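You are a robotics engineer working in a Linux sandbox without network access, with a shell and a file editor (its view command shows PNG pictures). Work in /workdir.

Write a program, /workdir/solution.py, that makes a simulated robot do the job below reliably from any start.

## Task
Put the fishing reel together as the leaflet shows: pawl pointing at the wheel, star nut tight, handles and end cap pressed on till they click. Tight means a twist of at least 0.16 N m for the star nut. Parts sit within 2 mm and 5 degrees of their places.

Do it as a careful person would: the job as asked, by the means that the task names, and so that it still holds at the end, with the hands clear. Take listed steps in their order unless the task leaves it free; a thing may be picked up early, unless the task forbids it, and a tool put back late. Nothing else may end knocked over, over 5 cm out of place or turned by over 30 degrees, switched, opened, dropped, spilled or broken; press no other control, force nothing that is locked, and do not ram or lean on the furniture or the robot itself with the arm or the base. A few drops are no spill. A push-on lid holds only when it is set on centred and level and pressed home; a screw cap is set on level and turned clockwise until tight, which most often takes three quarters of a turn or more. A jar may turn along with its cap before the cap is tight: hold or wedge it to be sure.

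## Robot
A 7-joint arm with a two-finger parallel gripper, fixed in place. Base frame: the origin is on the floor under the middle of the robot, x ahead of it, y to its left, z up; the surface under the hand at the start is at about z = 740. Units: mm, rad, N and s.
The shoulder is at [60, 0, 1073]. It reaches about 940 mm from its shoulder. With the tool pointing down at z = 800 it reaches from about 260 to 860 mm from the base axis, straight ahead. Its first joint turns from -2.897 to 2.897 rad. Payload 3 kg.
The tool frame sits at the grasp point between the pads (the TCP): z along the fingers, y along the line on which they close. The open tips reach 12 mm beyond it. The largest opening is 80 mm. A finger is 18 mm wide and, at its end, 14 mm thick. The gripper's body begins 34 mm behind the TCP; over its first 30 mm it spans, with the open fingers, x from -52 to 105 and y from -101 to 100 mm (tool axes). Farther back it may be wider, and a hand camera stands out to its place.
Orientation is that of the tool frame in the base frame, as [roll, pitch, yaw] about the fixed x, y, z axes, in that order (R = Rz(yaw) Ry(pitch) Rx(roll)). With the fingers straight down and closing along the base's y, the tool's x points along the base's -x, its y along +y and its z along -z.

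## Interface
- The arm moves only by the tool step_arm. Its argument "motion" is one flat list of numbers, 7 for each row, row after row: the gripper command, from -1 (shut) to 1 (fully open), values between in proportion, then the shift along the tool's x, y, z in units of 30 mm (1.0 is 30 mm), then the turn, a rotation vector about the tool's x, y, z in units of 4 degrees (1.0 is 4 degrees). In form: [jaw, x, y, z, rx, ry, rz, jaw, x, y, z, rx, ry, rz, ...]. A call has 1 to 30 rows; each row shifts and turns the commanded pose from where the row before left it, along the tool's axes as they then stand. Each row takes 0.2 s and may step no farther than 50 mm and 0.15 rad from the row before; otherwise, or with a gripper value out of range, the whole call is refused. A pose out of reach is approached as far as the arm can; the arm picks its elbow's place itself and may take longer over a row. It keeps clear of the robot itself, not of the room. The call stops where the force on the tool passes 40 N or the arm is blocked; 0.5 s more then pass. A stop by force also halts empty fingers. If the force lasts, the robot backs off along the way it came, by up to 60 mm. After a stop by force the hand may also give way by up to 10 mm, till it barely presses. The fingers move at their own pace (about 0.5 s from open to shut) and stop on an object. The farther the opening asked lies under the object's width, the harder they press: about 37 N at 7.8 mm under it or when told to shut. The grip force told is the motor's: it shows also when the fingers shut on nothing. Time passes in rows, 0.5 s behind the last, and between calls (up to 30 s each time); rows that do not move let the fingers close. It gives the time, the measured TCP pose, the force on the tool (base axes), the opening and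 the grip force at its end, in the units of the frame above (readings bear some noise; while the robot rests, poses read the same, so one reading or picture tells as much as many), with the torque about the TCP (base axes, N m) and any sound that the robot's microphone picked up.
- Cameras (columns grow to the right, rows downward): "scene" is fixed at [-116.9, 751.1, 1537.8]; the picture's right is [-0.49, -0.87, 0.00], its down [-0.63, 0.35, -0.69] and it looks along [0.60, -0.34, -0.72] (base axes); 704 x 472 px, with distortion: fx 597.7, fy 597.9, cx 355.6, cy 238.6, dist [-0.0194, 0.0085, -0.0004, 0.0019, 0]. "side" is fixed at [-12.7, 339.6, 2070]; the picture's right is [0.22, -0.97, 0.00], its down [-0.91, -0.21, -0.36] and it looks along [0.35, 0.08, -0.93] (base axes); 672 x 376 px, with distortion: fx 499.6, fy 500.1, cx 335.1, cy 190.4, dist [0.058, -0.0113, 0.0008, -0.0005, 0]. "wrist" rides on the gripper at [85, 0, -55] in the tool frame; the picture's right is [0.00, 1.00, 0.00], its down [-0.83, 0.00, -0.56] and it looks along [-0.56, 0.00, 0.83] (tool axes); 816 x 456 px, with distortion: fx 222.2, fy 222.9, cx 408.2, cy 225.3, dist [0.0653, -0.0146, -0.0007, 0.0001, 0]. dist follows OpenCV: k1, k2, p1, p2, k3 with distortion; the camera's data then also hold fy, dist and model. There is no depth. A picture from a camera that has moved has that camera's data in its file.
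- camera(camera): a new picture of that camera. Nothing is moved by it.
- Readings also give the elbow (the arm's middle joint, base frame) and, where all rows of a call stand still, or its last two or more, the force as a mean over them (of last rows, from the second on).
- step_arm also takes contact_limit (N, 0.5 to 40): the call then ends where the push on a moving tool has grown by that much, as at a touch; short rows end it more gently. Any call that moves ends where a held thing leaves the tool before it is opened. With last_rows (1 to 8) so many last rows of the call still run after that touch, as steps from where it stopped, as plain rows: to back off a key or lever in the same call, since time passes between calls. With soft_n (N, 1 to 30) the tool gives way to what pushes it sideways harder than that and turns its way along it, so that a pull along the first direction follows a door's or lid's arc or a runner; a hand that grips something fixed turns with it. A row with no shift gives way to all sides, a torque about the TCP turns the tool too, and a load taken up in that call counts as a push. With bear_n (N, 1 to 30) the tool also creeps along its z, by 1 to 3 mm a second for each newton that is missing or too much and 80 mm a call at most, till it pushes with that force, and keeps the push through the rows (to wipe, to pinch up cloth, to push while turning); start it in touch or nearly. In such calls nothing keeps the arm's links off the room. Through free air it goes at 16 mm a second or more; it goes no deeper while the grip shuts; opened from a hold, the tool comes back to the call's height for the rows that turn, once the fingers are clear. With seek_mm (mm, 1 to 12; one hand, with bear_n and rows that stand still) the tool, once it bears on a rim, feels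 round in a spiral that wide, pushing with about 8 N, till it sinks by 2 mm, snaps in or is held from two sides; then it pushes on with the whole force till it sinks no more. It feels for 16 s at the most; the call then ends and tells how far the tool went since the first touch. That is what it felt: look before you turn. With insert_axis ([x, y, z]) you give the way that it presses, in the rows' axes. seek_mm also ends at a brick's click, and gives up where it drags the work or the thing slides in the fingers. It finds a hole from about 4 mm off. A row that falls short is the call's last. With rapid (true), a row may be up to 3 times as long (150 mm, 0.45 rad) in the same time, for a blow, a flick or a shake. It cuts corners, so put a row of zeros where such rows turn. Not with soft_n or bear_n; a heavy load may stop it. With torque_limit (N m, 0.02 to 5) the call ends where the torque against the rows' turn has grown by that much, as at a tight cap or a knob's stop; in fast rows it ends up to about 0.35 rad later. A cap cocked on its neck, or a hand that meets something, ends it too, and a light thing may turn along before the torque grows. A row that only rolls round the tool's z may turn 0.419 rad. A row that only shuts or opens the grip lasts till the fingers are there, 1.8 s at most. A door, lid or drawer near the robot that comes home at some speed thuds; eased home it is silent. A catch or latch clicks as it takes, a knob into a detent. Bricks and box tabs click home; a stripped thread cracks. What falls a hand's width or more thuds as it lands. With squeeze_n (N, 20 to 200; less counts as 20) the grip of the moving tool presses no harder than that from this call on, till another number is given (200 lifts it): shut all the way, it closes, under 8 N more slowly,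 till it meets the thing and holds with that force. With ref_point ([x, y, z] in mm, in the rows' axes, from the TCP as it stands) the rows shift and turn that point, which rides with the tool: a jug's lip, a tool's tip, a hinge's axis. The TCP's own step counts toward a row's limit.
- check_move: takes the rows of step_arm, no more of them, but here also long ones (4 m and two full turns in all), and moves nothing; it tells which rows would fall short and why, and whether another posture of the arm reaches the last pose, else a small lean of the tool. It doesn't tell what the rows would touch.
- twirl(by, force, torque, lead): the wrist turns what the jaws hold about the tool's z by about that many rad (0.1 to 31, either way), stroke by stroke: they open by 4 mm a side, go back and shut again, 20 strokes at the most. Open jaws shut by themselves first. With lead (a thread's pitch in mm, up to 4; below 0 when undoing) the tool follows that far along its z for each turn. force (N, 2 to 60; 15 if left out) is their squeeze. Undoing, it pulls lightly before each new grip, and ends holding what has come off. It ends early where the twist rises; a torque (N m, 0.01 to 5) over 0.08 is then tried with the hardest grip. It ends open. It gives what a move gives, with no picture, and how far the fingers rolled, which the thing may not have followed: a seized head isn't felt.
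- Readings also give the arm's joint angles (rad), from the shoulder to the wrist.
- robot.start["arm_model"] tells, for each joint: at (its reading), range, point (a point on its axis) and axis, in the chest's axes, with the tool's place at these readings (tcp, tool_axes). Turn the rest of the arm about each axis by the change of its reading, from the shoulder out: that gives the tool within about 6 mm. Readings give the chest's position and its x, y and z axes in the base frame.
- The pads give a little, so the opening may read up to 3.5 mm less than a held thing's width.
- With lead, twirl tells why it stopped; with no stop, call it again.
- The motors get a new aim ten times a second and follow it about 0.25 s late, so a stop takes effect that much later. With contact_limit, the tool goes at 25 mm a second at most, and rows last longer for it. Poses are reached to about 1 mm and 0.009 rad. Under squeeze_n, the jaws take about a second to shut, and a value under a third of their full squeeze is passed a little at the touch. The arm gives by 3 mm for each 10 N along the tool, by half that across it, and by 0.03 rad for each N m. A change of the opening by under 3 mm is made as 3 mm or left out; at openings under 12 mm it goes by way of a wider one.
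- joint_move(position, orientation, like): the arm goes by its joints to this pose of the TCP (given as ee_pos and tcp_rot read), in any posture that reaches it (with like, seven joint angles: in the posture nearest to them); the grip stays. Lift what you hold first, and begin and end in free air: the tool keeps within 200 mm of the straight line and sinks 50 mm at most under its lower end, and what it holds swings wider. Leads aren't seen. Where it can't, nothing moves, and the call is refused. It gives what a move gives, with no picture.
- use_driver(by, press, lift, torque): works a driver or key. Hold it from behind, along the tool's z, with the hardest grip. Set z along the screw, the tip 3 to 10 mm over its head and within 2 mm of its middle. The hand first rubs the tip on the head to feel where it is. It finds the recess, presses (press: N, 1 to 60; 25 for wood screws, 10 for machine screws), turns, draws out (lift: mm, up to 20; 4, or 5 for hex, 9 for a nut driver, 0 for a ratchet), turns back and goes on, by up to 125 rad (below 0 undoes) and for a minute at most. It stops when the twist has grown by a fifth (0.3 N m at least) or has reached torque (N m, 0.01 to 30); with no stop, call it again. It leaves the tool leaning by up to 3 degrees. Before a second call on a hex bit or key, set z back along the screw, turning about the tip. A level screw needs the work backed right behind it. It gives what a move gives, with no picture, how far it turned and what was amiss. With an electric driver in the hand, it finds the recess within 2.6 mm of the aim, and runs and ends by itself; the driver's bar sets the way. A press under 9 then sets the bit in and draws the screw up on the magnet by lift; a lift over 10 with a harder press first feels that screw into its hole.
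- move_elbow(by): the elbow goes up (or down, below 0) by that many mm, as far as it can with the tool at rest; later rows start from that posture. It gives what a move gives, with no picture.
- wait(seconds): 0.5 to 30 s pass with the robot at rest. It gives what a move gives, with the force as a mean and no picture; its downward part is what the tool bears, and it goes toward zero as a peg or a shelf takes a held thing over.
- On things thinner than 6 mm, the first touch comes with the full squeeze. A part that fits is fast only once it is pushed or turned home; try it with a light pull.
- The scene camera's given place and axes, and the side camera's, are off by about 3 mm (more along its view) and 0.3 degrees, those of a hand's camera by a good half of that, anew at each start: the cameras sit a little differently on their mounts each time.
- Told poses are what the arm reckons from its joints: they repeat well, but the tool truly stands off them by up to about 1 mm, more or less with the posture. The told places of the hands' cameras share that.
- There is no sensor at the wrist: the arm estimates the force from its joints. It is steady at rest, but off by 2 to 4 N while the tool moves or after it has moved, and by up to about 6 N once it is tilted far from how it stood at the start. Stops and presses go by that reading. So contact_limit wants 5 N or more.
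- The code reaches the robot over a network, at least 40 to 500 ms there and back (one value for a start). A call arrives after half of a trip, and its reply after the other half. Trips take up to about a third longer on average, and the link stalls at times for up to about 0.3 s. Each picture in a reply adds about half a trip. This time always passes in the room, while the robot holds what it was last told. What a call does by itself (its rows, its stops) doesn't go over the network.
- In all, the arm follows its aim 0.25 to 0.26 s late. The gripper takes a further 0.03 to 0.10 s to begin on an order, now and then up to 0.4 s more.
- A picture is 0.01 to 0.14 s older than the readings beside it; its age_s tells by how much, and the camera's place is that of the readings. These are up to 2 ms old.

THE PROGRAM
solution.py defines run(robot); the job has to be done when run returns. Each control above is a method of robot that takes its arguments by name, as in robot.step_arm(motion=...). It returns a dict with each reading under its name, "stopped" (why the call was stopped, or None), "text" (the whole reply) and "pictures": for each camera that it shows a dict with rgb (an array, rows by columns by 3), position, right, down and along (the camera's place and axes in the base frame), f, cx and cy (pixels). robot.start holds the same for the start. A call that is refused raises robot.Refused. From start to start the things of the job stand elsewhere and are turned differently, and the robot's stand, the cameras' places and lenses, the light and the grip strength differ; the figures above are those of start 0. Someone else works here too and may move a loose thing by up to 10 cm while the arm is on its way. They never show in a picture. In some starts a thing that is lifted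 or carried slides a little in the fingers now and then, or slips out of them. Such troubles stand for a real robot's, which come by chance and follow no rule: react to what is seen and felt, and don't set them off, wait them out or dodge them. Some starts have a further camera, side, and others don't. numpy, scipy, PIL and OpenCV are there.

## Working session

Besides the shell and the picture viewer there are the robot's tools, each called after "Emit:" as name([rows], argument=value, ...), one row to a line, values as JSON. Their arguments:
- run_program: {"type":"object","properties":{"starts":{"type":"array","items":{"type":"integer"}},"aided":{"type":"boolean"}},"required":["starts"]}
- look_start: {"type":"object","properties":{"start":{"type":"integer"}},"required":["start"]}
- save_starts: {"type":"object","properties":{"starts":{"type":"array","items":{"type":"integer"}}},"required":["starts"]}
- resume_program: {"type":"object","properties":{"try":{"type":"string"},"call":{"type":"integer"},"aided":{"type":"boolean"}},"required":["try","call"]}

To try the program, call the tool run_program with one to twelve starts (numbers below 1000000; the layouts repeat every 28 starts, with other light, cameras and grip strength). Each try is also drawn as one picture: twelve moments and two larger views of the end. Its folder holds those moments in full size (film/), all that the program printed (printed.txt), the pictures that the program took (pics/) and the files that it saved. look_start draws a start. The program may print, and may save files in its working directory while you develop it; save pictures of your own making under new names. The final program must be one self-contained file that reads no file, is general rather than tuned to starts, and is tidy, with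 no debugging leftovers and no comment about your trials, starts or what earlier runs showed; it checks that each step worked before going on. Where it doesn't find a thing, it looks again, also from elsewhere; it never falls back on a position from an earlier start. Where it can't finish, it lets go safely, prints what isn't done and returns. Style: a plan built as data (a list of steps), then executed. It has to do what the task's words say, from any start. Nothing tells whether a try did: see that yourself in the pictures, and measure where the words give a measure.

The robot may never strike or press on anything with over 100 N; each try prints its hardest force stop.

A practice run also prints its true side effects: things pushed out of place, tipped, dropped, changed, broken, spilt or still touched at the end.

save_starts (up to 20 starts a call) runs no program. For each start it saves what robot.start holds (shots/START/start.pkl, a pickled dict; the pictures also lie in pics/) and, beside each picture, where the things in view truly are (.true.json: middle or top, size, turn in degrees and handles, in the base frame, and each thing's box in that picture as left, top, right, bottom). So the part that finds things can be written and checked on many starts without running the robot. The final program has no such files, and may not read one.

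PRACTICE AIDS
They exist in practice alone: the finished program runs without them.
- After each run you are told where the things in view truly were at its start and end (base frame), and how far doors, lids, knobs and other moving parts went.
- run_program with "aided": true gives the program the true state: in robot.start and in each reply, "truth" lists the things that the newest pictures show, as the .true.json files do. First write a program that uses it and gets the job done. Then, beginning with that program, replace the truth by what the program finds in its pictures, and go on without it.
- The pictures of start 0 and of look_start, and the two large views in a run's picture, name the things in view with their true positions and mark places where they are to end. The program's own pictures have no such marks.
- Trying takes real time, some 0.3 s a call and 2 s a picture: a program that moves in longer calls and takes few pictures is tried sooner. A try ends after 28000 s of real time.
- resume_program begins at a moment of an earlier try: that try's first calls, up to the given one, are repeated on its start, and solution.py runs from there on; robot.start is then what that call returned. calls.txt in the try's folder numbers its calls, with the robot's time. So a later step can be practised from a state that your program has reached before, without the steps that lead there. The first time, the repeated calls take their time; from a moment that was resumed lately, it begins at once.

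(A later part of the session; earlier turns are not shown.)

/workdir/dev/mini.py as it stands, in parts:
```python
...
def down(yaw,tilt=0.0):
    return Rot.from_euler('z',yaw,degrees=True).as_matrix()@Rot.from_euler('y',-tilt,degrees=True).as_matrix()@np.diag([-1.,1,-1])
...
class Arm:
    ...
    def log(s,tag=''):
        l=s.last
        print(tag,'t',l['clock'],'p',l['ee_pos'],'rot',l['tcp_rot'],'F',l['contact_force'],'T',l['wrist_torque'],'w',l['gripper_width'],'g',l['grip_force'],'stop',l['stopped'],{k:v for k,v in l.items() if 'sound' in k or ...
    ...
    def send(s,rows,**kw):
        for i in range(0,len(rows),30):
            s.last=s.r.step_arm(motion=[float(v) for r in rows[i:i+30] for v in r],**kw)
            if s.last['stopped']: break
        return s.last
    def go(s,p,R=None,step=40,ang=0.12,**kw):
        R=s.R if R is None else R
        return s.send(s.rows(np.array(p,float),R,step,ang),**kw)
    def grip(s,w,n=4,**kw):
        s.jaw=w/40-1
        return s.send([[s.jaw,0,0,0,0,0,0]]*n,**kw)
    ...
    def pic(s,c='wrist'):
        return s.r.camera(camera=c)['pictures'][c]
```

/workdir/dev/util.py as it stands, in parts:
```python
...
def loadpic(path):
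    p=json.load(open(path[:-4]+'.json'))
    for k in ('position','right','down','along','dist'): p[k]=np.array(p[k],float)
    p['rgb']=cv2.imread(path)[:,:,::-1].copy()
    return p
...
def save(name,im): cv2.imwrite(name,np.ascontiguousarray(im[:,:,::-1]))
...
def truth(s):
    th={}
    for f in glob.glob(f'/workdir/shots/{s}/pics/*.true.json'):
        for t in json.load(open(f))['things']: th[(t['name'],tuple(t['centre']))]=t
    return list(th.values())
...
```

View /workdir/runs/004_start27/film.png

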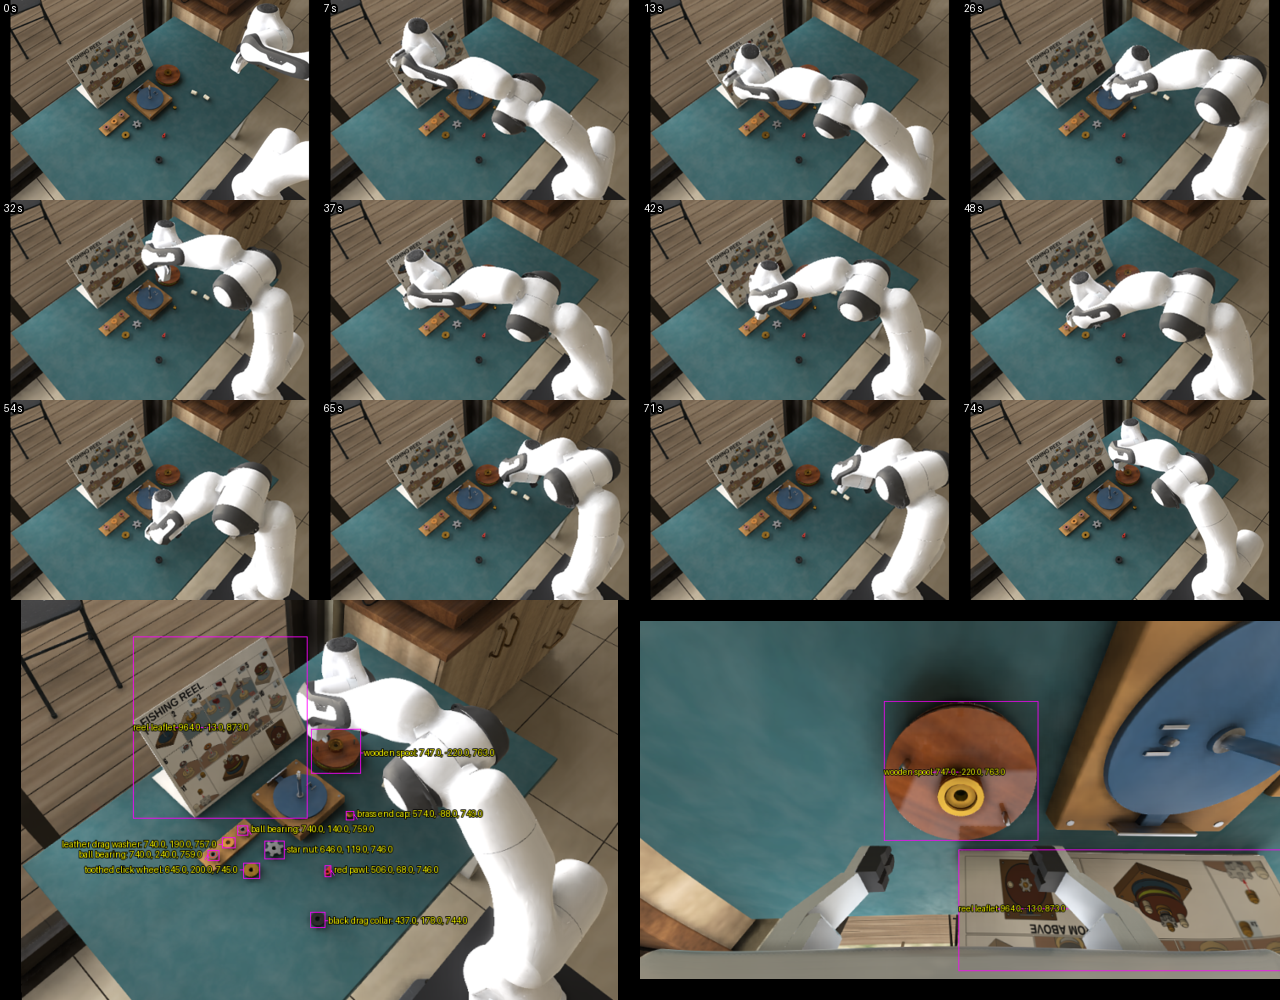

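```bash
cd /workdir; cat > dev/e2.py <<'E'
def run(robot):
    np.set_printoptions(precision=2,suppress=True)
    a=Arm(robot)
    a.go([480,-20,950],down(0))
    def err(p,R): return np.r_[a.p-p,np.degrees(Rot.from_matrix(a.R@R.T).as_rotvec())]
    for p in ([480,-60,900],[700,-30,920]):
        p=np.array(p,float);R=down(0)
        for i in range(5):
            a.go(p,R); print('go',err(p,R))
        for i in range(2):
            a.send([[1,0,0,0,0,0,0]]*2); print('zero',err(p,R))
        for i in range(4):
            a.send([[1,0.01,0,0,0,0,0]]); print('x-.3',err(p,R))
        for i in range(4):
            a.send([[1,0,0,0.2,0,0,0]]); print('z-6',err(p,R))
        robot.wait(seconds=1)
    a.go([480,-60,950],down(0))
    a.grip(30)
    for tilt in (0,15,25,35,45,-20,-35,-45,-55,-65):
        R=down(0,tilt); x=450 if tilt<0 else 560
        if tilt>0: y=-380
        else: y=-60
        if tilt<0: R=down(90,tilt); x=520; y=-420
        a.go([a.p[0],a.p[1],900]); a.go([x,y,900],R); a.go([x,y,810 if abs(tilt)>30 else 785],R)
        a.go([x,y,735],R,step=3,contact_limit=6); a.log(f'tilt {tilt}')
        if tilt in (45,-65): a.pic('scene')
    a.go([a.p[0],a.p[1],900])
E
cat dev/mini.py dev/e2.py > solution.py
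```

```text
(no output)
```

Emit:
run_program(starts=[27])

```text
start 27: the program ran to its end; ended at 121 s after 78 calls; force stops 0; side effects: none; picture: runs/005_start27/film.png
truly, at the start (base frame, mm): toothed click wheel middle [645.0, 200.0, 745.0], turned 18.0 degrees; ball bearing middle [740.0, 240.0, 759.0], turned -90.0 degrees; wooden spool middle [747.0, -220.0, 763.0], turned 58.0 degrees; ball bearing middle [740.0, 140.0, 759.0], turned -90.0 degrees; leather drag washer middle [740.0, 190.0, 757.0], turned -90.0 degrees; black drag collar middle [437.0, 178.0, 744.0], turned 38.0 degrees; red pawl middle [506.0, 68.0, 746.0], turned 111.0 degrees; star nut middle [646.0, 119.0, 746.0], turned 0.0 degrees; brass end cap middle [574.0, -88.0, 749.0], turned -52.0 degrees; cream handle middle [561.0, -232.0, 751.0], turned 12.0 degrees; cream handle middle [493.0, -254.0, 751.0], turned -177.0 degrees
truly, at the end (base frame, mm): toothed click wheel middle [645.0, 200.0, 745.0], turned 18.0 degrees; ball bearing middle [740.0, 240.0, 759.0], turned -90.0 degrees; wooden spool middle [747.0, -220.0, 763.0], turned 58.0 degrees; ball bearing middle [740.0, 140.0, 759.0], turned -90.0 degrees; leather drag washer middle [740.0, 190.0, 757.0], turned -90.0 degrees; black drag collar middle [437.0, 178.0, 744.0], turned 38.0 degrees; red pawl middle [506.0, 68.0, 746.0], turned 111.0 degrees; star nut middle [646.0, 119.0, 746.0], turned 0.0 degrees; brass end cap middle [574.0, -88.0, 749.0], turned -52.0 degrees; cream handle middle [561.0, -232.0, 751.0], turned 12.0 degrees; cream handle middle [493.0, -254.0, 751.0], turned -177.0 degrees
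3 p [559.6, -380.5, 754.1] rot [-3.14, 0.262, 3.14] F [-1.1, 0.9, 1.9] T [0.11, -0.05, -0.05] w 30.2 g 0.0 stop stopped in row 14: the force on the tool changed by as much as was asked; the commanded pose now lies on the row's line, as far along as the tool got {}
tilt 25 t 59.3 p [560.3, -379.9, 754.7] rot [3.138, 0.438, 3.14] F [-2.0, 1.9, 3.7] T [0.11, -0.13, -0.11] w 30.2 g 0.0 stop stopped in row 12: the force on the tool changed by as much as was asked; the commanded pose now lies on the row's line, as far along as the tool got {}
tilt 35 t 68.6 p [560.3, -379.3, 755.1] rot [3.14, 0.614, 3.141] F [-1.1, -0.1, 2.0] T [0.28, -0.08, 0.1] w 30.2 g 0.0 stop stopped in row 21: the force on the tool changed by as much as was asked; the commanded pose now lies on the row's line, as far along as the tool got {}
tilt 45 t 76.1 p [559.4, -380.5, 772.1] rot [3.142, 0.78, 3.14] F [-1.1, 0.9, 2.1] T [0.22, 0.07, 0.02] w 30.2 g 0.0 stop stopped in row 15: the force on the tool changed by as much as was asked; the commanded pose now lies on the row's line, as far along as the tool got {}
tilt -20 t 86.0 p [520.9, -420.1, 754.6] rot [-3.14, -0.351, -1.576] F [-1.5, 0.5, 0.0] T [0.04, -0.21, 0.1] w 30.2 g 0.1 stop stopped in row 13: the force on the tool changed by as much as was asked; the commanded pose now lies on the row's line, as far along as the tool got {}
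tilt -35 t 94.8 p [520.3, -419.6, 755.1] rot [3.138, -0.609, -1.562] F [-1.3, 0.7, 1.4] T [0.07, -0.18, 0.2] w 30.2 g 0.1 stop stopped in row 20: the force on the tool changed by as much as was asked; the commanded pose now lies on the row's line, as far along as the tool got {}
tilt -45 t 103.5 p [520.2, -419.9, 754.9] rot [3.14, -0.785, -1.569] F [0.0, -0.3, 2.2] T [0.14, 0.06, 0.11] w 30.2 g 0.1 stop stopped in row 21: the force on the tool changed by as much as was asked; the commanded pose now lies on the row's line, as far along as the tool got {}
tilt -55 t 111.8 p [520.1, -419.9, 757.6] rot [-3.138, -0.963, -1.576] F [-1.4, -0.7, 1.3] T [0.19, 0.07, 0.15] w 30.2 g 0.1 stop stopped in row 19: the force on the tool changed by as much as was asked; the commanded pose now lies on the row's line, as far along as the tool got {}
tilt -65 t 119.7 p [518.8, -420.4, 767.8] rot [-3.141, -1.131, -1.571] F [-1.8, 0.3, 2.0] T [0.29, 0.14, 0.25] w 30.2 g 0.0 stop stopped in row 16: the force on the tool changed by as much as was asked; the commanded pose now lies on the row's line, as far along as the tool got {}
```

```bash
cd /workdir; head -33 runs/005_start27/printed.txt | cut -c1-200; ls runs/005_start27/pics; cat > /tmp/a.py <<'E'
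import sys; sys.path.insert(0,'dev')
from util import *
fs=sorted(glob.glob('runs/005_start27/pics/*scene.png'))
ims=[cv2.resize(loadpic(f)['rgb'][0:260,380:704],None,fx=2,fy=2,interpolation=cv2.INTER_CUBIC) for f in fs]
save('viz/a.png',np.hstack(ims))
E
python3 /tmp/a.py
```

```text
go [ 0.3   1.8  -0.2   0.02 -0.   -0.03]
go [ 0.2   0.2  -0.4   0.02 -0.   -0.03]
go [-0.7  -0.5  -0.2   0.02 -0.   -0.03]
go [ 0.3   0.3  -0.4   0.02 -0.   -0.03]
go [ 0.4   0.3   0.8   0.02 -0.   -0.03]
zero [ 0.4   0.3   0.8   0.02 -0.   -0.03]
zero [ 0.4   0.3   0.8   0.02 -0.   -0.03]
x-.3 [ 0.4   0.3   0.8   0.02 -0.   -0.03]
x-.3 [-0.6  -0.5   0.8   0.02 -0.   -0.03]
x-.3 [-0.5  -0.4   0.8   0.02 -0.   -0.03]
x-.3 [-1.4   0.4   0.9   0.02 -0.   -0.03]
z-6 [-1.1   0.2  -5.1   0.02 -0.   -0.03]
z-6 [ -1.1   -0.1  -11.1    0.02   0.11   0.09]
z-6 [ -1.1   -0.2  -17.6    0.02   0.     0.09]
z-6 [ -1.    -0.3  -23.     0.02  -0.    -0.03]
go [-0.2   1.6  -0.7  -0.03  0.23  0.02]
go [-0.2  -0.5   0.5   0.02  0.    0.02]
go [0.6  0.4  0.1  0.02 0.   0.02]
go [-0.2  -0.4   0.2   0.02  0.    0.02]
go [-0.2  -0.3   0.2   0.02  0.    0.02]
zero [-0.2  -0.3   0.2   0.02  0.    0.02]
zero [-0.2  -0.3   0.2   0.02  0.    0.02]
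x-.3 [-0.8   0.5   0.3   0.02  0.    0.02]
x-.3 [-0.8   0.5   0.2   0.02  0.    0.02]
x-.3 [-0.8   0.5   0.2   0.02  0.    0.02]
x-.3 [-0.8   0.5   0.2   0.02  0.    0.02]
z-6 [-1.4   0.3  -6.2   0.02  0.    0.02]
z-6 [ -1.     0.6  -12.1    0.02   0.     0.02]
z-6 [ -1.3    0.4  -18.3    0.02   0.     0.02]
z-6 [ -1.8    0.1  -24.7    0.02   0.     0.02]
tilt 0 t 43.8 p [560.8, -59.4, 769.9] rot [-3.14, 0.0, 3.142] F [-1.6, 0.7, 2.3] T [-0.03, -0.22, -0.02] w 30.2 g 0.0 stop stopped in row 7: the force on the tool changed by as much as was asked; the 
tilt 15 t 52.3 p [559.6, -380.5, 754.1] rot [-3.14, 0.262, 3.14] F [-1.1, 0.9, 1.9] T [0.11, -0.05, -0.05] w 30.2 g 0.0 stop stopped in row 14: the force on the tool changed by as much as was asked; t
tilt 25 t 59.3 p [560.3, -379.9, 754.7] rot [3.138, 0.438, 3.14] F [-2.0, 1.9, 3.7] T [0.11, -0.13, -0.11] w 30.2 g 0.0 stop stopped in row 12: the force on the tool changed by as much as was asked; t
000_scene.json
000_scene.png
000_side.json
000_side.png
000_wrist.json
000_wrist.png
069_scene.json
069_scene.png
096_scene.json
096_scene.png
```

View /workdir/viz/a.png

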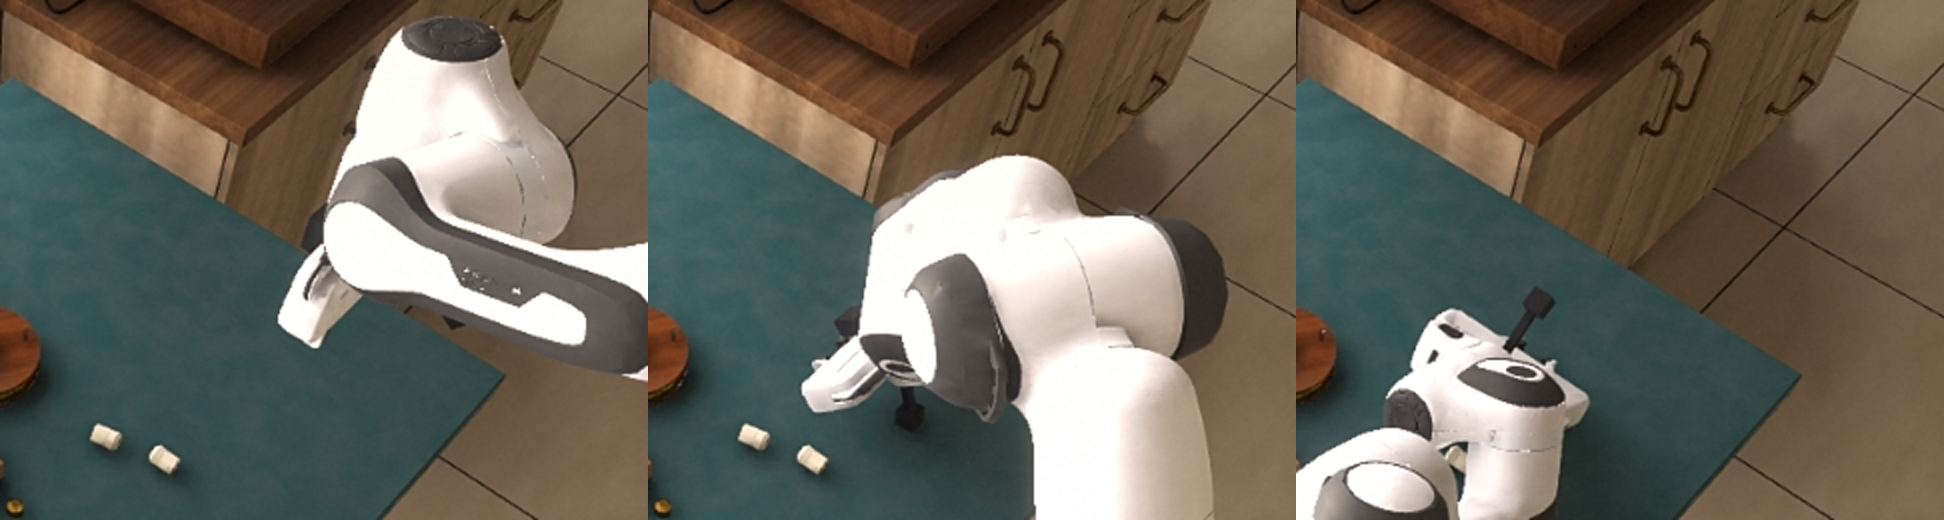

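```bash
cd /workdir; cat > dev/mini.py <<'E'
import numpy as np, cv2, pickle, time
from scipy.spatial.transform import Rotation as Rot
np.set_printoptions(precision=1,suppress=True)
def down(yaw,tilt=0.0):
    return Rot.from_euler('z',yaw,degrees=True).as_matrix()@Rot.from_euler('y',-tilt,degrees=True).as_matrix()@np.diag([-1.,1,-1])
CAM=np.array([85.,0,-55]); ALONG=np.array([-.5619,0,.8272]); UP=np.array([0,0,1.])
class Arm:
    def __init__(s,robot):
        s.r=robot; s.last=robot.start; s.jaw=1.0 if s.last['grip_force']<5 else -1; s.n=0; s.sync()
    def sync(s): s.cp,s.cR=s.p,s.R
    @property
    def p(s): return np.array(s.last['ee_pos'],float)
    @property
    def R(s): return Rot.from_euler('xyz',s.last['tcp_rot']).as_matrix()
    def log(s,tag=''):
        l=s.last
        known=('stopped','text','clock','ee_pos','tcp_rot','contact_force','wrist_torque','gripper_width','grip_force','joint angles','elbow',"joints allow a turn about the tool's z of",'chest position','chest axes','truth','pictures')
        print(tag,l['clock'],'p',l['ee_pos'],'F',l['contact_force'],'T',l['wrist_torque'],'w',l['gripper_width'],l['grip_force'],(l['stopped'] or '')[:200].replace('the force on the tool changed by as much as was asked; the commanded pose now lies on the row\'s line, as far along as the tool got','TOUCH'),{k:v for k,v in l.items() if k not in known} or '')
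    def rows(s,p,R,step=40,ang=0.12):
        p0,R0=s.cp,s.cR
        rv=Rot.from_matrix(R0.T@R).as_rotvec()
        n=max(1,int(np.ceil(max(np.linalg.norm(p-p0)/step,np.linalg.norm(rv)/ang))))
        out=[];Rk=R0
        for k in range(n):
            out.append([s.jaw,*(Rk.T@(p-p0)/n/30),*(np.degrees(rv/n)/4)])
            Rk=Rk@Rot.from_rotvec(rv/n).as_matrix()
        s.cp,s.cR=p,R
        return out
    def send(s,rows,**kw):
        for i in range(0,len(rows),30):
            s.last=s.r.step_arm(motion=[float(v) for r in rows[i:i+30] for v in r],**kw)
            if s.last['stopped']:
                s.sync(); s.log('  stop'); break
        return s.last
    def go(s,p,R=None,step=40,ang=0.12,**kw):
        R=s.cR if R is None else R
        return s.send(s.rows(np.array(p,float),R,step,ang),**kw)
    def fine(s,p,R=None,tol=0.35):
        p=np.array(p,float); s.go(p,R)
        for i in range(6):
            e=p-s.p
            if np.linalg.norm(e[:2])<tol and abs(e[2])<0.6: break
            s.go(s.cp+0.7*e)
        print('  fine',i,p-s.p,s.cp-p)
    def grip(s,w,n=4,**kw):
        s.jaw=w/40-1
        return s.send([[s.jaw,0,0,0,0,0,0]]*n,**kw)
    def look(s,target,dist,R):
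        s.go(np.array(target)-R@ALONG*dist-R@CAM,R)
        return s.pic()
    def pic(s,c='wrist'):
        r=s.r.camera(camera=c); s.truth=r.get('truth'); return r['pictures'][c]
    def show(s,name):
        for t in (s.truth['things'] if isinstance(s.truth,dict) else s.truth):
            if name in t['name']: print('   TRUTH',t['name'],t['centre'],t['yaw'],t['tilt'],t['foot_top_z'])
E
cat > dev/e3.py <<'E'
S=np.array([700.,-30,878])
def pick(a,p,R,w):
    p=np.array(p,float)
    a.go([*a.p[:2],930]); a.go([*p[:2],930],R); a.grip(w+16,1); a.fine(p+UP*22); a.pic(); a.go(p,step=8); a.grip(0); a.log('held'); a.pic(); a.go([*p[:2],950])
def thread(a,name,hang,R,low,w):
    a.go([*S[:2],950],R); a.fine(S+UP*(hang+4)); a.pic(); a.show(name)
    a.go([*a.cp[:2],low],step=5,contact_limit=6); a.log('low'); a.pic()
    a.grip(w+10); a.log('open'); a.go([*a.cp[:2],910]); a.pic(); a.show(name)
def run(robot):
    a=Arm(robot)
    pick(a,[645,200,753.5],down(0),37)
    thread(a,'wheel',13.5,down(0),847,37)
    pick(a,[501.8,73.9,759.5],down(-69,28),14)
    R=down(90,28)
    a.go([700,-100,950],R); a.go([700,-100,820]); a.fine([700,-72,783+19.5+3]); a.pic(); a.show('pawl')
    a.go([*a.cp[:2],773+19.5-3],step=2,contact_limit=6); a.log('low'); a.pic()
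    a.grip(24); a.go(a.cp+[0,-15,25]); a.pic(); a.show('pawl')
    pick(a,[740,140,755+12.5],down(0),26)
    thread(a,'bearing',12.5,down(0),847,26)
    pick(a,[747,-220,787],down(58),40)
    thread(a,'spool',47,down(0),830,40)
    pick(a,[740,240,755+12.5],down(0),26)
    thread(a,'bearing',12.5,down(0),847,26)
    pick(a,[740,190,755+11],down(0),30)
    thread(a,'washer',11,down(0),847,30)
    pick(a,[437,178,753.5],down(0),34)
    thread(a,'collar',13.5,down(0),847,34)
    pick(a,[646,119,753.5],down(0),44)
    a.go([*S[:2],950],down(0)); a.fine(S+UP*(13.5+4)); a.pic(); a.show('nut')
    a.go([*a.cp[:2],860],step=3,contact_limit=6); a.log('low'); a.pic(); a.show('nut')
E
cat dev/mini.py dev/e3.py > solution.py
```

```text
(no output)
```

Emit:
run_program(starts=[27], aided=true)

```text
start 27: the program ran to its end; ended at 220 s after 209 calls; force stops 1, the hardest at 44 N; side effects: rl collar is still touched; rl star is still touched; picture: runs/006_start27/film.png
truly, at the start (base frame, mm): toothed click wheel middle [645.0, 200.0, 745.0], turned 18.0 degrees; ball bearing middle [740.0, 240.0, 759.0], turned -90.0 degrees; wooden spool middle [747.0, -220.0, 763.0], turned 58.0 degrees; ball bearing middle [740.0, 140.0, 759.0], turned -90.0 degrees; leather drag washer middle [740.0, 190.0, 757.0], turned -90.0 degrees; black drag collar middle [437.0, 178.0, 744.0], turned 38.0 degrees; red pawl middle [506.0, 68.0, 746.0], turned 111.0 degrees; star nut middle [646.0, 119.0, 746.0], turned 0.0 degrees; brass end cap middle [574.0, -88.0, 749.0], turned -52.0 degrees; cream handle middle [561.0, -232.0, 751.0], turned 12.0 degrees; cream handle middle [493.0, -254.0, 751.0], turned -177.0 degrees
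truly, at the end (base frame, mm): toothed click wheel middle [700.0, -30.0, 785.0], turned 20.0 degrees; ball bearing middle [700.0, -30.0, 870.0], turned -92.0 degrees; wooden spool middle [700.0, -29.0, 847.0], turned 5.0 degrees; ball bearing middle [700.0, -30.0, 824.0], turned -89.0 degrees; leather drag washer middle [700.0, -29.0, 876.0], turned -92.0 degrees; black drag collar middle [700.0, -30.0, 882.0], turned 40.0 degrees; red pawl middle [700.0, -64.0, 782.0], turned -87.0 degrees; star nut middle [699.0, -26.0, 894.0], turned 0.0 degrees; brass end cap middle [574.0, -88.0, 749.0], turned -52.0 degrees; cream handle middle [561.0, -232.0, 751.0], turned 12.0 degrees; cream handle middle [493.0, -254.0, 751.0], turned -177.0 degrees; reel leaflet middle [964.0, -13.0, 873.0], turned -90.0 degrees
 drag washer [703.0, -29.0, 884.0] -90.0 2 [881.0, 886.0]
  fine 3 [ 0.3  0.  -0.4] [-0.5 -0.1 -1.3]
held 178.5 p [437.5, 177.9, 754.4] F [-1.0, 1.5, 0.7] T [-0.03, -0.07, 0.12] w 32.8 30.6  {'mean force': [-1.0, 1.53, 0.77]}
  fine 5 [ 0.5  0.3 -0.5] [ -2.9  -0.3 -11.3]
   TRUTH black drag collar [700.0, -30.0, 890.0] 45.0 2 [885.0, 895.0]
  stop 192.0 p [698.9, -29.9, 894.7] F [0.2, 1.5, 0.9] T [-0.04, 0.04, -0.04] w 32.2 28.6 stopped in row 2: TOUCH {'stopped in row 2': "the force on the tool changed by as much as was asked; the commanded pose now lies on the row's line, as far along as the tool got"}
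low 192.0 p [698.9, -29.9, 894.7] F [0.2, 1.5, 0.9] T [-0.04, 0.04, -0.04] w 32.2 28.6 stopped in row 2: TOUCH {'stopped in row 2': "the force on the tool changed by as much as was asked; the commanded pose now lies on the row's line, as far along as the tool got"}
open 194.6 p [697.3, -30.2, 895.2] F [-0.2, 2.2, 0.8] T [0.01, 0.0, -0.03] w 44.4 0.0  {'mean force': [-0.02, 1.57, 0.62]}
   TRUTH black drag collar [698.0, -30.0, 889.0] 45.0 2 [884.0, 895.0]
  stop 200.6 p [647.3, 123.1, 805.0] F [0.5, 1.5, 0.2] T [0.07, 0.0, 0.05] w 60.3 0.0 stopped in row 4: the force on the tool passed its limit at 44 N (the readings are from after the stop); the commanded pose is now the measured one {'stops so far': '1, the hardest at 44 N', 'stopped in row 4': 'the force on the tool passed its limit at 44 N (the readings are from after the stop); the commanded pose is now the measured one'}
  fine 5 [ 0.7 -0.4  0.3] [ 0.7 -6.4 -3.3]
held 208.8 p [645.7, 121.3, 754.4] F [-4.1, 3.0, 1.2] T [-0.16, -0.44, -0.14] w 42.6 29.6  {'mean force': [-3.65, 2.93, 1.58], 'stops so far': '1, the hardest at 44 N'}
  fine 5 [ 1.5 -4.4  7.4] [-3.8  3.6 -6.2]
   TRUTH star nut [700.0, -26.0, 894.0] 0.0 10 [883.0, 904.0]
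  stop 219.6 p [698.3, -25.7, 888.1] F [-0.5, -0.3, 2.3] T [0.13, 0.04, 0.04] w 42.6 29.3 stopped in row 3: TOUCH {'stops so far': '1, the hardest at 44 N', 'stopped in row 3': "the force on the tool changed by as much as was asked; the commanded pose now lies on the row's line, as far along as the tool got"}
low 219.6 p [698.3, -25.7, 888.1] F [-0.5, -0.3, 2.3] T [0.13, 0.04, 0.04] w 42.6 29.3 stopped in row 3: TOUCH {'stops so far': '1, the hardest at 44 N', 'stopped in row 3': "the force on the tool changed by as much as was asked; the commanded pose now lies on the row's line, as far along as the tool got"}
   TRUTH star nut [699.0, -26.0, 894.0] 0.0 10 [883.0, 904.0]
```

```bash
cd /workdir; sed -e "s/{'.*//" runs/006_start27/printed.txt | cut -c1-150 | head -70; ls runs/006_start27/pics | grep png | tr '\n' ' '
```

```text
  fine 5 [-0.3 -0.8  0.1] [ 0.2 -0.2  0.1]
held 15.6 p [645.4, 200.4, 753.6] F [0.1, 0.6, 2.2] T [0.12, 0.05, 0.08] w 35.4 30.3  
  fine 1 [ 0.1 -0.1  0.4] [-0.4 -0.7 -0.1]
   TRUTH toothed click wheel [699.0, -30.0, 887.0] 17.0 0 [882.0, 892.0]
low 24.0 p [700.0, -29.8, 847.0] F [-0.3, -0.8, 1.1] T [0.18, -0.11, 0.14] w 35.4 29.6  
open 25.7 p [700.0, -29.9, 847.1] F [-0.4, -0.9, 2.0] T [0.18, -0.1, 0.14] w 47.6 0.1  
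   TRUTH toothed click wheel [700.0, -30.0, 785.0] 20.0 0 [780.0, 790.0]
  fine 3 [0.2 0.1 0.5] [-0.2 -0.7 -0.8]
held 40.8 p [501.3, 74.6, 760.0] F [0.3, 0.9, 0.7] T [0.01, 0.01, 0.03] w 13.3 30.0  
  fine 0 [ 0.1 -0.2 -0.5] [0. 0. 0.]
   TRUTH red pawl [700.0, -64.0, 792.0] -87.0 0 [786.0, 798.0]
  stop 53.0 p [700.1, -72.0, 795.8] F [-2.4, 0.5, 3.0] T [-0.06, -0.05, 0.06] w 13.3 29.9 stopped in row 7: TOUCH 
low 53.0 p [700.1, -72.0, 795.8] F [-2.4, 0.5, 3.0] T [-0.06, -0.05, 0.06] w 13.3 29.9 stopped in row 7: TOUCH 
   TRUTH red pawl [700.0, -64.0, 782.0] -87.0 0 [776.0, 788.0]
  fine 2 [ 0.3  0.1 -0.3] [ 0.5 -0.9 -0.1]
held 68.1 p [739.3, 141.1, 767.5] F [0.2, -0.2, 1.3] T [0.15, 0.05, 0.01] w 25.2 30.0  
  fine 5 [0.6 0.5 0.2] [ 0.4 -1.3 -0.1]
   TRUTH ball bearing [740.0, 240.0, 759.0] -90.0 0 [755.0, 763.0]
   TRUTH ball bearing [700.0, -30.0, 886.0] -90.0 0 [882.0, 890.0]
  stop 79.1 p [699.8, -30.3, 890.0] F [-0.4, -0.9, 1.1] T [0.16, -0.05, 0.06] w 25.2 30.4 stopped in row 3: TOUCH 
low 79.1 p [699.8, -30.3, 890.0] F [-0.4, -0.9, 1.1] T [0.16, -0.05, 0.06] w 25.2 30.4 stopped in row 3: TOUCH 
open 81.0 p [699.8, -30.3, 890.0] F [-0.3, -0.7, 1.1] T [0.13, -0.05, 0.06] w 36.0 0.0  
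   TRUTH ball bearing [740.0, 240.0, 759.0] -90.0 0 [755.0, 763.0]
   TRUTH ball bearing [701.0, -30.0, 881.0] -90.0 0 [877.0, 885.0]
  fine 5 [ 0.  -0.4 -0.7] [ 0.8  0.  -0.1]
held 96.2 p [746.1, -219.8, 787.3] F [-1.7, 1.4, 1.9] T [-0.12, -0.39, 0.17] w 41.8 30.1  
  fine 5 [-0.3 -0.3 -0.1] [ 0.  -0.1 -1. ]
   TRUTH wooden spool [700.0, -30.0, 905.0] 0.0 1 [881.0, 930.0]
  stop 108.1 p [700.0, -29.8, 926.9] F [-1.0, 0.0, -0.7] T [0.1, 0.02, 0.05] w 41.8 30.0 stopped in row 2: TOUCH 
low 108.1 p [700.0, -29.8, 926.9] F [-1.0, 0.0, -0.7] T [0.1, 0.02, 0.05] w 41.8 30.0 stopped in row 2: TOUCH 
open 110.0 p [700.1, -29.8, 926.9] F [-0.8, 0.2, 1.4] T [0.04, 0.0, 0.05] w 49.9 0.0  
   TRUTH wooden spool [700.0, -30.0, 897.0] 0.0 0 [873.0, 921.0]
  fine 5 [ 0.3 -0.2 -0.1] [-0.2  0.4 -0.4]
held 124.7 p [740.8, 240.2, 767.9] F [-1.8, 1.0, 0.6] T [0.03, -0.13, 0.0] w 25.2 29.7  
  fine 5 [0.2 0.2 0.6] [-0.8  1.8 -4.3]
   TRUTH ball bearing [699.0, -30.0, 885.0] -90.0 3 [881.0, 890.0]
   TRUTH ball bearing [700.0, -30.0, 838.0] -90.0 0 [834.0, 842.0]
  stop 136.3 p [700.3, -29.9, 891.0] F [1.3, -1.7, 3.5] T [0.17, -0.14, 0.11] w 25.2 30.5 stopped in row 3: TOUCH 
low 136.3 p [700.3, -29.9, 891.0] F [1.3, -1.7, 3.5] T [0.17, -0.14, 0.11] w 25.2 30.5 stopped in row 3: TOUCH 
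open 138.2 p [699.4, -29.2, 891.1] F [-1.1, -0.3, 1.7] T [0.19, -0.08, 0.09] w 36.0 0.2  
   TRUTH ball bearing [700.0, -30.0, 882.0] -90.0 2 [878.0, 887.0]
   TRUTH ball bearing [700.0, -30.0, 835.0] -91.0 0 [830.0, 839.0]
  fine 5 [ 0.6 -0.1  0.2] [ 1.9 -2.3 -1. ]
held 152.9 p [737.8, 192.2, 767.3] F [-0.1, 1.7, 0.3] T [-0.1, -0.03, -0.06] w 29.0 30.4  
  fine 5 [-0.8 -0.9 -0.7] [ -1.   -4.1 -10.2]
   TRUTH leather drag washer [703.0, -29.0, 885.0] -90.0 6 [881.0, 889.0]
  stop 164.1 p [700.6, -29.6, 891.5] F [1.1, 1.0, 1.2] T [-0.06, 0.19, -0.03] w 28.7 30.1 stopped in row 2: TOUCH 
low 164.1 p [700.6, -29.6, 891.5] F [1.1, 1.0, 1.2] T [-0.06, 0.19, -0.03] w 28.7 30.1 stopped in row 2: TOUCH 
open 165.9 p [700.6, -29.6, 891.9] F [1.0, 0.9, 1.5] T [-0.04, 0.19, -0.01] w 39.7 0.0  
   TRUTH leather drag washer [703.0, -29.0, 884.0] -90.0 2 [881.0, 886.0]
  fine 3 [ 0.3  0.  -0.4] [-0.5 -0.1 -1.3]
held 178.5 p [437.5, 177.9, 754.4] F [-1.0, 1.5, 0.7] T [-0.03, -0.07, 0.12] w 32.8 30.6  
  fine 5 [ 0.5  0.3 -0.5] [ -2.9  -0.3 -11.3]
   TRUTH black drag collar [700.0, -30.0, 890.0] 45.0 2 [885.0, 895.0]
  stop 192.0 p [698.9, -29.9, 894.7] F [0.2, 1.5, 0.9] T [-0.04, 0.04, -0.04] w 32.2 28.6 stopped in row 2: TOUCH 
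low 192.0 p [698.9, -29.9, 894.7] F [0.2, 1.5, 0.9] T [-0.04, 0.04, -0.04] w 32.2 28.6 stopped in row 2: TOUCH 
open 194.6 p [697.3, -30.2, 895.2] F [-0.2, 2.2, 0.8] T [0.01, 0.0, -0.03] w 44.4 0.0  
   TRUTH black drag collar [698.0, -30.0, 889.0] 45.0 2 [884.0, 895.0]
  stop 200.6 p [647.3, 123.1, 805.0] F [0.5, 1.5, 0.2] T [0.07, 0.0, 0.05] w 60.3 0.0 stopped in row 4: the force on the tool passed its limit at 44 N
  fine 5 [ 0.7 -0.4  0.3] [ 0.7 -6.4 -3.3]
held 208.8 p [645.7, 121.3, 754.4] F [-4.1, 3.0, 1.2] T [-0.16, -0.44, -0.14] w 42.6 29.6  
  fine 5 [ 1.5 -4.4  7.4] [-3.8  3.6 -6.2]
   TRUTH star nut [700.0, -26.0, 894.0] 0.0 10 [883.0, 904.0]
  stop 219.6 p [698.3, -25.7, 888.1] F [-0.5, -0.3, 2.3] T [0.13, 0.04, 0.04] w 42.6 29.3 stopped in row 3: TOUCH 
low 219.6 p [698.3, -25.7, 888.1] F [-0.5, -0.3, 2.3] T [0.13, 0.04, 0.04] w 42.6 29.3 stopped in row 3: TOUCH 
   TRUTH star nut [699.0, -26.0, 894.0] 0.0 10 [883.0, 904.0]
000_scene.png 000_side.png 000_wrist.png 013_wrist.png 016_wrist.png 022_wrist.png 025_wrist.png 028_wrist.png 038_wrist.png 041_wrist.png 048_wrist.png 050_wrist.png 054_wrist.png 062_wrist.png 066_wrist.png 078_wrist.png 080_wrist.png 083_wrist.png 097_wrist.png 100_wrist.png 112_wrist.png 114_wrist.png 118_wrist.png 130_wrist.png 134_wrist.png 145_wrist.png 147_wrist.png 151_wrist.png 163_wrist.png 166_wrist.png 177_wrist.png 180_wrist.png 183_wrist.png 192_wrist.png 195_wrist.png 206_wrist.png 208_wrist.png 212_wrist.png 224_wrist.png 227_wrist.png 238_wrist.png 240_wrist.png 
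```

```bash
cd /workdir; cat > dev/sheet.py <<'E'
import sys; sys.path.insert(0,'/workdir/dev')
from util import *
run=glob.glob(f'/workdir/runs/{sys.argv[1]}_*')[0]
crop=eval(sys.argv[2]); ns=sys.argv[3:]
x0,y0,x1,y1,k,cols=crop
ims=[]
for n in ns:
    f=glob.glob(f'{run}/pics/{int(n):03d}_*.png')[0]
    im=cv2.imread(f)
    if 'wrist' in f: im=im[::-1,::-1]
    im=cv2.resize(im[y0:y1,x0:x1],None,fx=k,fy=k,interpolation=cv2.INTER_CUBIC); cv2.putText(im,n,(3,20),0,0.7,(0,0,255),2); ims.append(im)
while len(ims)%cols: ims.append(ims[0]*0)
cv2.imwrite('/workdir/viz/a.png',np.vstack([np.hstack(ims[i:i+cols]) for i in range(0,len(ims),cols)]))
E
python3 dev/sheet.py 006 "(338,50,478,230,2.6,5)" 22 25 48 50 54 78 80 83 112 118; sed -n 55,75p runs/006_start27/calls.txt | tr '\n' ';'
```

```text
55 68.2 s camera;56 69.9 s step_arm;57 71.6 s step_arm;58 72.6 s step_arm;59 73.5 s step_arm;60 74.3 s step_arm;61 75.1 s step_arm;62 76.0 s step_arm;63 76.8 s step_arm;64 77.7 s step_arm;65 77.8 s camera;66 79.1 s step_arm;67 79.2 s camera;68 81.0 s step_arm;69 81.8 s step_arm;70 81.9 s camera;71 82.9 s step_arm;72 85.3 s step_arm;73 86.3 s step_arm;74 87.8 s step_arm;75 88.6 s step_arm;
```

View /workdir/viz/a.png

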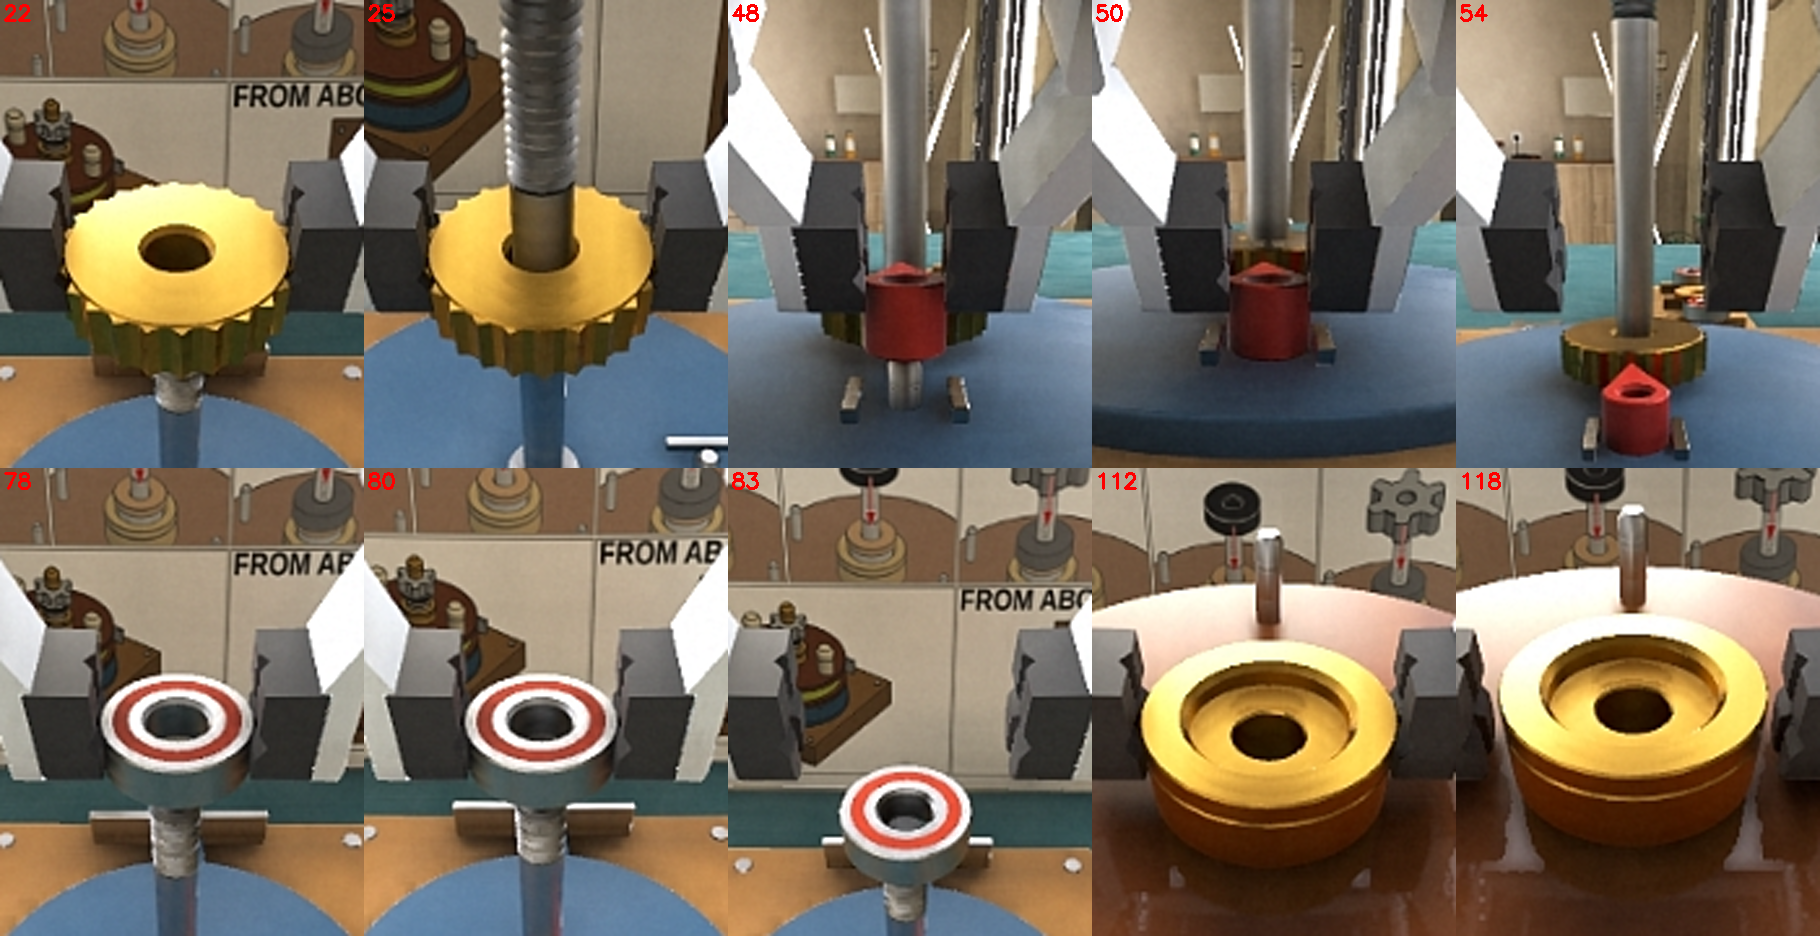

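```bash
cd /workdir; sed -i "s/{k:v for k,v in l.items() if k not in known} or '')/{k:v for k,v in l.items() if k not in known and not k.startswith('stop')} or '')/" dev/mini.py; cat > dev/e4.py <<'E'
S=np.array([700.,-30,878])
def run(robot):
    a=Arm(robot)
    for dx,dy in ((0,0),(-.7,0),(-1.4,0),(.7,0),(-.7,.7),(-.7,-.7)):
        a.fine([700+dx,-30+dy,896])
        a.go([*a.cp[:2],875],step=2,contact_limit=6); a.log(f'off {dx} {dy}'); a.pic(); a.show('bearing')
        a.go([*a.cp[:2],896],step=4); a.log('up')
    a.fine([699.3,-30,896])
    for z in range(892,868,-2):
        a.go([*a.cp[:2],z]); a.log(f'z {z}')
    a.pic(); a.show('bearing')
E
cat dev/mini.py dev/e4.py > solution.py
```

```text
(no output)
```

Emit:
resume_program(try="006_start27", call=65, aided=true)

```text
start 27: the program ran to its end; ended at 126 s after 55 calls; force stops 0; side effects: rl bearing1 is still touched; picture: runs/007_start27/film.png
truly, at the start (base frame, mm): toothed click wheel middle [645.0, 200.0, 745.0], turned 18.0 degrees; ball bearing middle [740.0, 240.0, 759.0], turned -90.0 degrees; wooden spool middle [747.0, -220.0, 763.0], turned 58.0 degrees; ball bearing middle [740.0, 140.0, 759.0], turned -90.0 degrees; leather drag washer middle [740.0, 190.0, 757.0], turned -90.0 degrees; black drag collar middle [437.0, 178.0, 744.0], turned 38.0 degrees; red pawl middle [506.0, 68.0, 746.0], turned 111.0 degrees; star nut middle [646.0, 119.0, 746.0], turned 0.0 degrees; brass end cap middle [574.0, -88.0, 749.0], turned -52.0 degrees; cream handle middle [561.0, -232.0, 751.0], turned 12.0 degrees; cream handle middle [493.0, -254.0, 751.0], turned -177.0 degrees
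truly, at the end (base frame, mm): toothed click wheel middle [700.0, -30.0, 785.0], turned 20.0 degrees; ball bearing middle [740.0, 240.0, 759.0], turned -90.0 degrees; wooden spool middle [747.0, -220.0, 763.0], turned 58.0 degrees; ball bearing middle [700.0, -30.0, 869.0], turned -90.0 degrees; leather drag washer middle [740.0, 190.0, 757.0], turned -90.0 degrees; black drag collar middle [437.0, 178.0, 744.0], turned 38.0 degrees; red pawl middle [700.0, -64.0, 782.0], turned -87.0 degrees; star nut middle [646.0, 119.0, 746.0], turned 0.0 degrees; brass end cap middle [574.0, -88.0, 749.0], turned -52.0 degrees; cream handle middle [561.0, -232.0, 751.0], turned 12.0 degrees; cream handle middle [493.0, -254.0, 751.0], turned -177.0 degrees; reel leaflet middle [964.0, -13.0, 873.0], turned -90.0 degrees
 row 5: TOUCH 
   TRUTH ball bearing [740.0, 240.0, 759.0] -90.0 0 [755.0, 763.0]
   TRUTH ball bearing [701.0, -30.0, 882.0] -90.0 2 [878.0, 887.0]
up 105.8 p [700.4, -29.6, 896.7] F [-0.2, 1.1, -0.3] T [0.02, -0.02, 0.01] w 25.2 30.0  
  fine 0 [-0.2  0.  -0.2] [0. 0. 0.]
  stop 108.3 p [699.9, -29.7, 891.2] F [0.1, 0.8, 1.5] T [0.02, 0.0, 0.11] w 25.2 30.1 stopped in row 5: TOUCH 
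off -0.7 0.7 108.3 p [699.9, -29.7, 891.2] F [0.1, 0.8, 1.5] T [0.02, 0.0, 0.11] w 25.2 30.1 stopped in row 5: TOUCH 
   TRUTH ball bearing [740.0, 240.0, 759.0] -90.0 0 [755.0, 763.0]
   TRUTH ball bearing [701.0, -29.0, 882.0] -90.0 2 [878.0, 887.0]
up 109.6 p [700.7, -28.6, 895.9] F [0.1, -1.1, -1.3] T [0.17, -0.06, -0.05] w 25.2 30.0  
  fine 1 [-0.3 -0.1  0.3] [ 0.3 -0.6  0.1]
  stop 113.0 p [699.8, -30.8, 891.2] F [-0.4, 1.7, 2.5] T [-0.03, 0.02, 0.19] w 25.2 30.3 stopped in row 5: TOUCH 
off -0.7 -0.7 113.0 p [699.8, -30.8, 891.2] F [-0.4, 1.7, 2.5] T [-0.03, 0.02, 0.19] w 25.2 30.3 stopped in row 5: TOUCH 
   TRUTH ball bearing [740.0, 240.0, 759.0] -90.0 0 [755.0, 763.0]
   TRUTH ball bearing [701.0, -31.0, 883.0] -90.0 2 [878.0, 887.0]
up 114.2 p [699.6, -30.8, 895.9] F [-0.3, 1.4, 0.7] T [-0.06, -0.03, 0.0] w 25.2 29.9  
  fine 1 [ 0.3 -0.1  0.3] [ 0.3 -0.2  0.2]
z 892 116.8 p [699.2, -30.2, 892.3] F [-0.2, 1.7, 1.7] T [-0.07, -0.04, 0.11] w 25.2 29.7  
z 890 117.6 p [699.0, -30.1, 891.0] F [-0.2, 1.5, 3.7] T [-0.07, 0.0, 0.13] w 25.2 30.3  
z 888 118.5 p [699.0, -30.1, 891.0] F [-2.0, 1.8, 8.5] T [-0.04, 0.0, 0.12] w 25.2 30.0  
z 886 119.3 p [699.2, -30.1, 890.5] F [-2.7, 1.7, 11.5] T [-0.01, -0.02, 0.14] w 25.2 30.1  
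z 884 120.2 p [699.4, -30.2, 890.2] F [-4.3, 1.9, 14.5] T [-0.02, 0.0, 0.16] w 25.2 30.4  
z 882 121.0 p [699.8, -30.2, 888.9] F [-4.2, 1.9, 16.3] T [-0.02, 0.04, 0.18] w 25.2 30.3  
z 880 121.9 p [700.0, -30.1, 887.0] F [-4.8, 1.3, 16.4] T [0.07, 0.06, 0.18] w 25.2 29.8  
z 878 122.7 p [699.8, -30.2, 884.8] F [-5.4, 1.6, 17.5] T [0.08, 0.05, 0.18] w 25.2 29.7  
z 876 123.5 p [699.8, -30.1, 882.5] F [-4.8, 0.7, 16.6] T [0.1, 0.07, 0.18] w 25.2 29.7  
z 874 124.4 p [699.8, -30.0, 880.6] F [-4.7, 0.3, 16.6] T [0.12, 0.04, 0.13] w 25.2 30.4  
z 872 125.2 p [699.8, -30.1, 878.3] F [-5.2, 0.3, 16.2] T [0.14, 0.03, 0.13] w 25.2 29.6  
z 870 126.1 p [699.8, -29.9, 877.2] F [-5.8, 0.3, 16.0] T [0.17, 0.0, 0.18] w 25.2 30.2  
   TRUTH ball bearing [740.0, 240.0, 759.0] -90.0 0 [755.0, 763.0]
   TRUTH ball bearing [700.0, -30.0, 869.0] -90.0 5 [864.0, 875.0]
```

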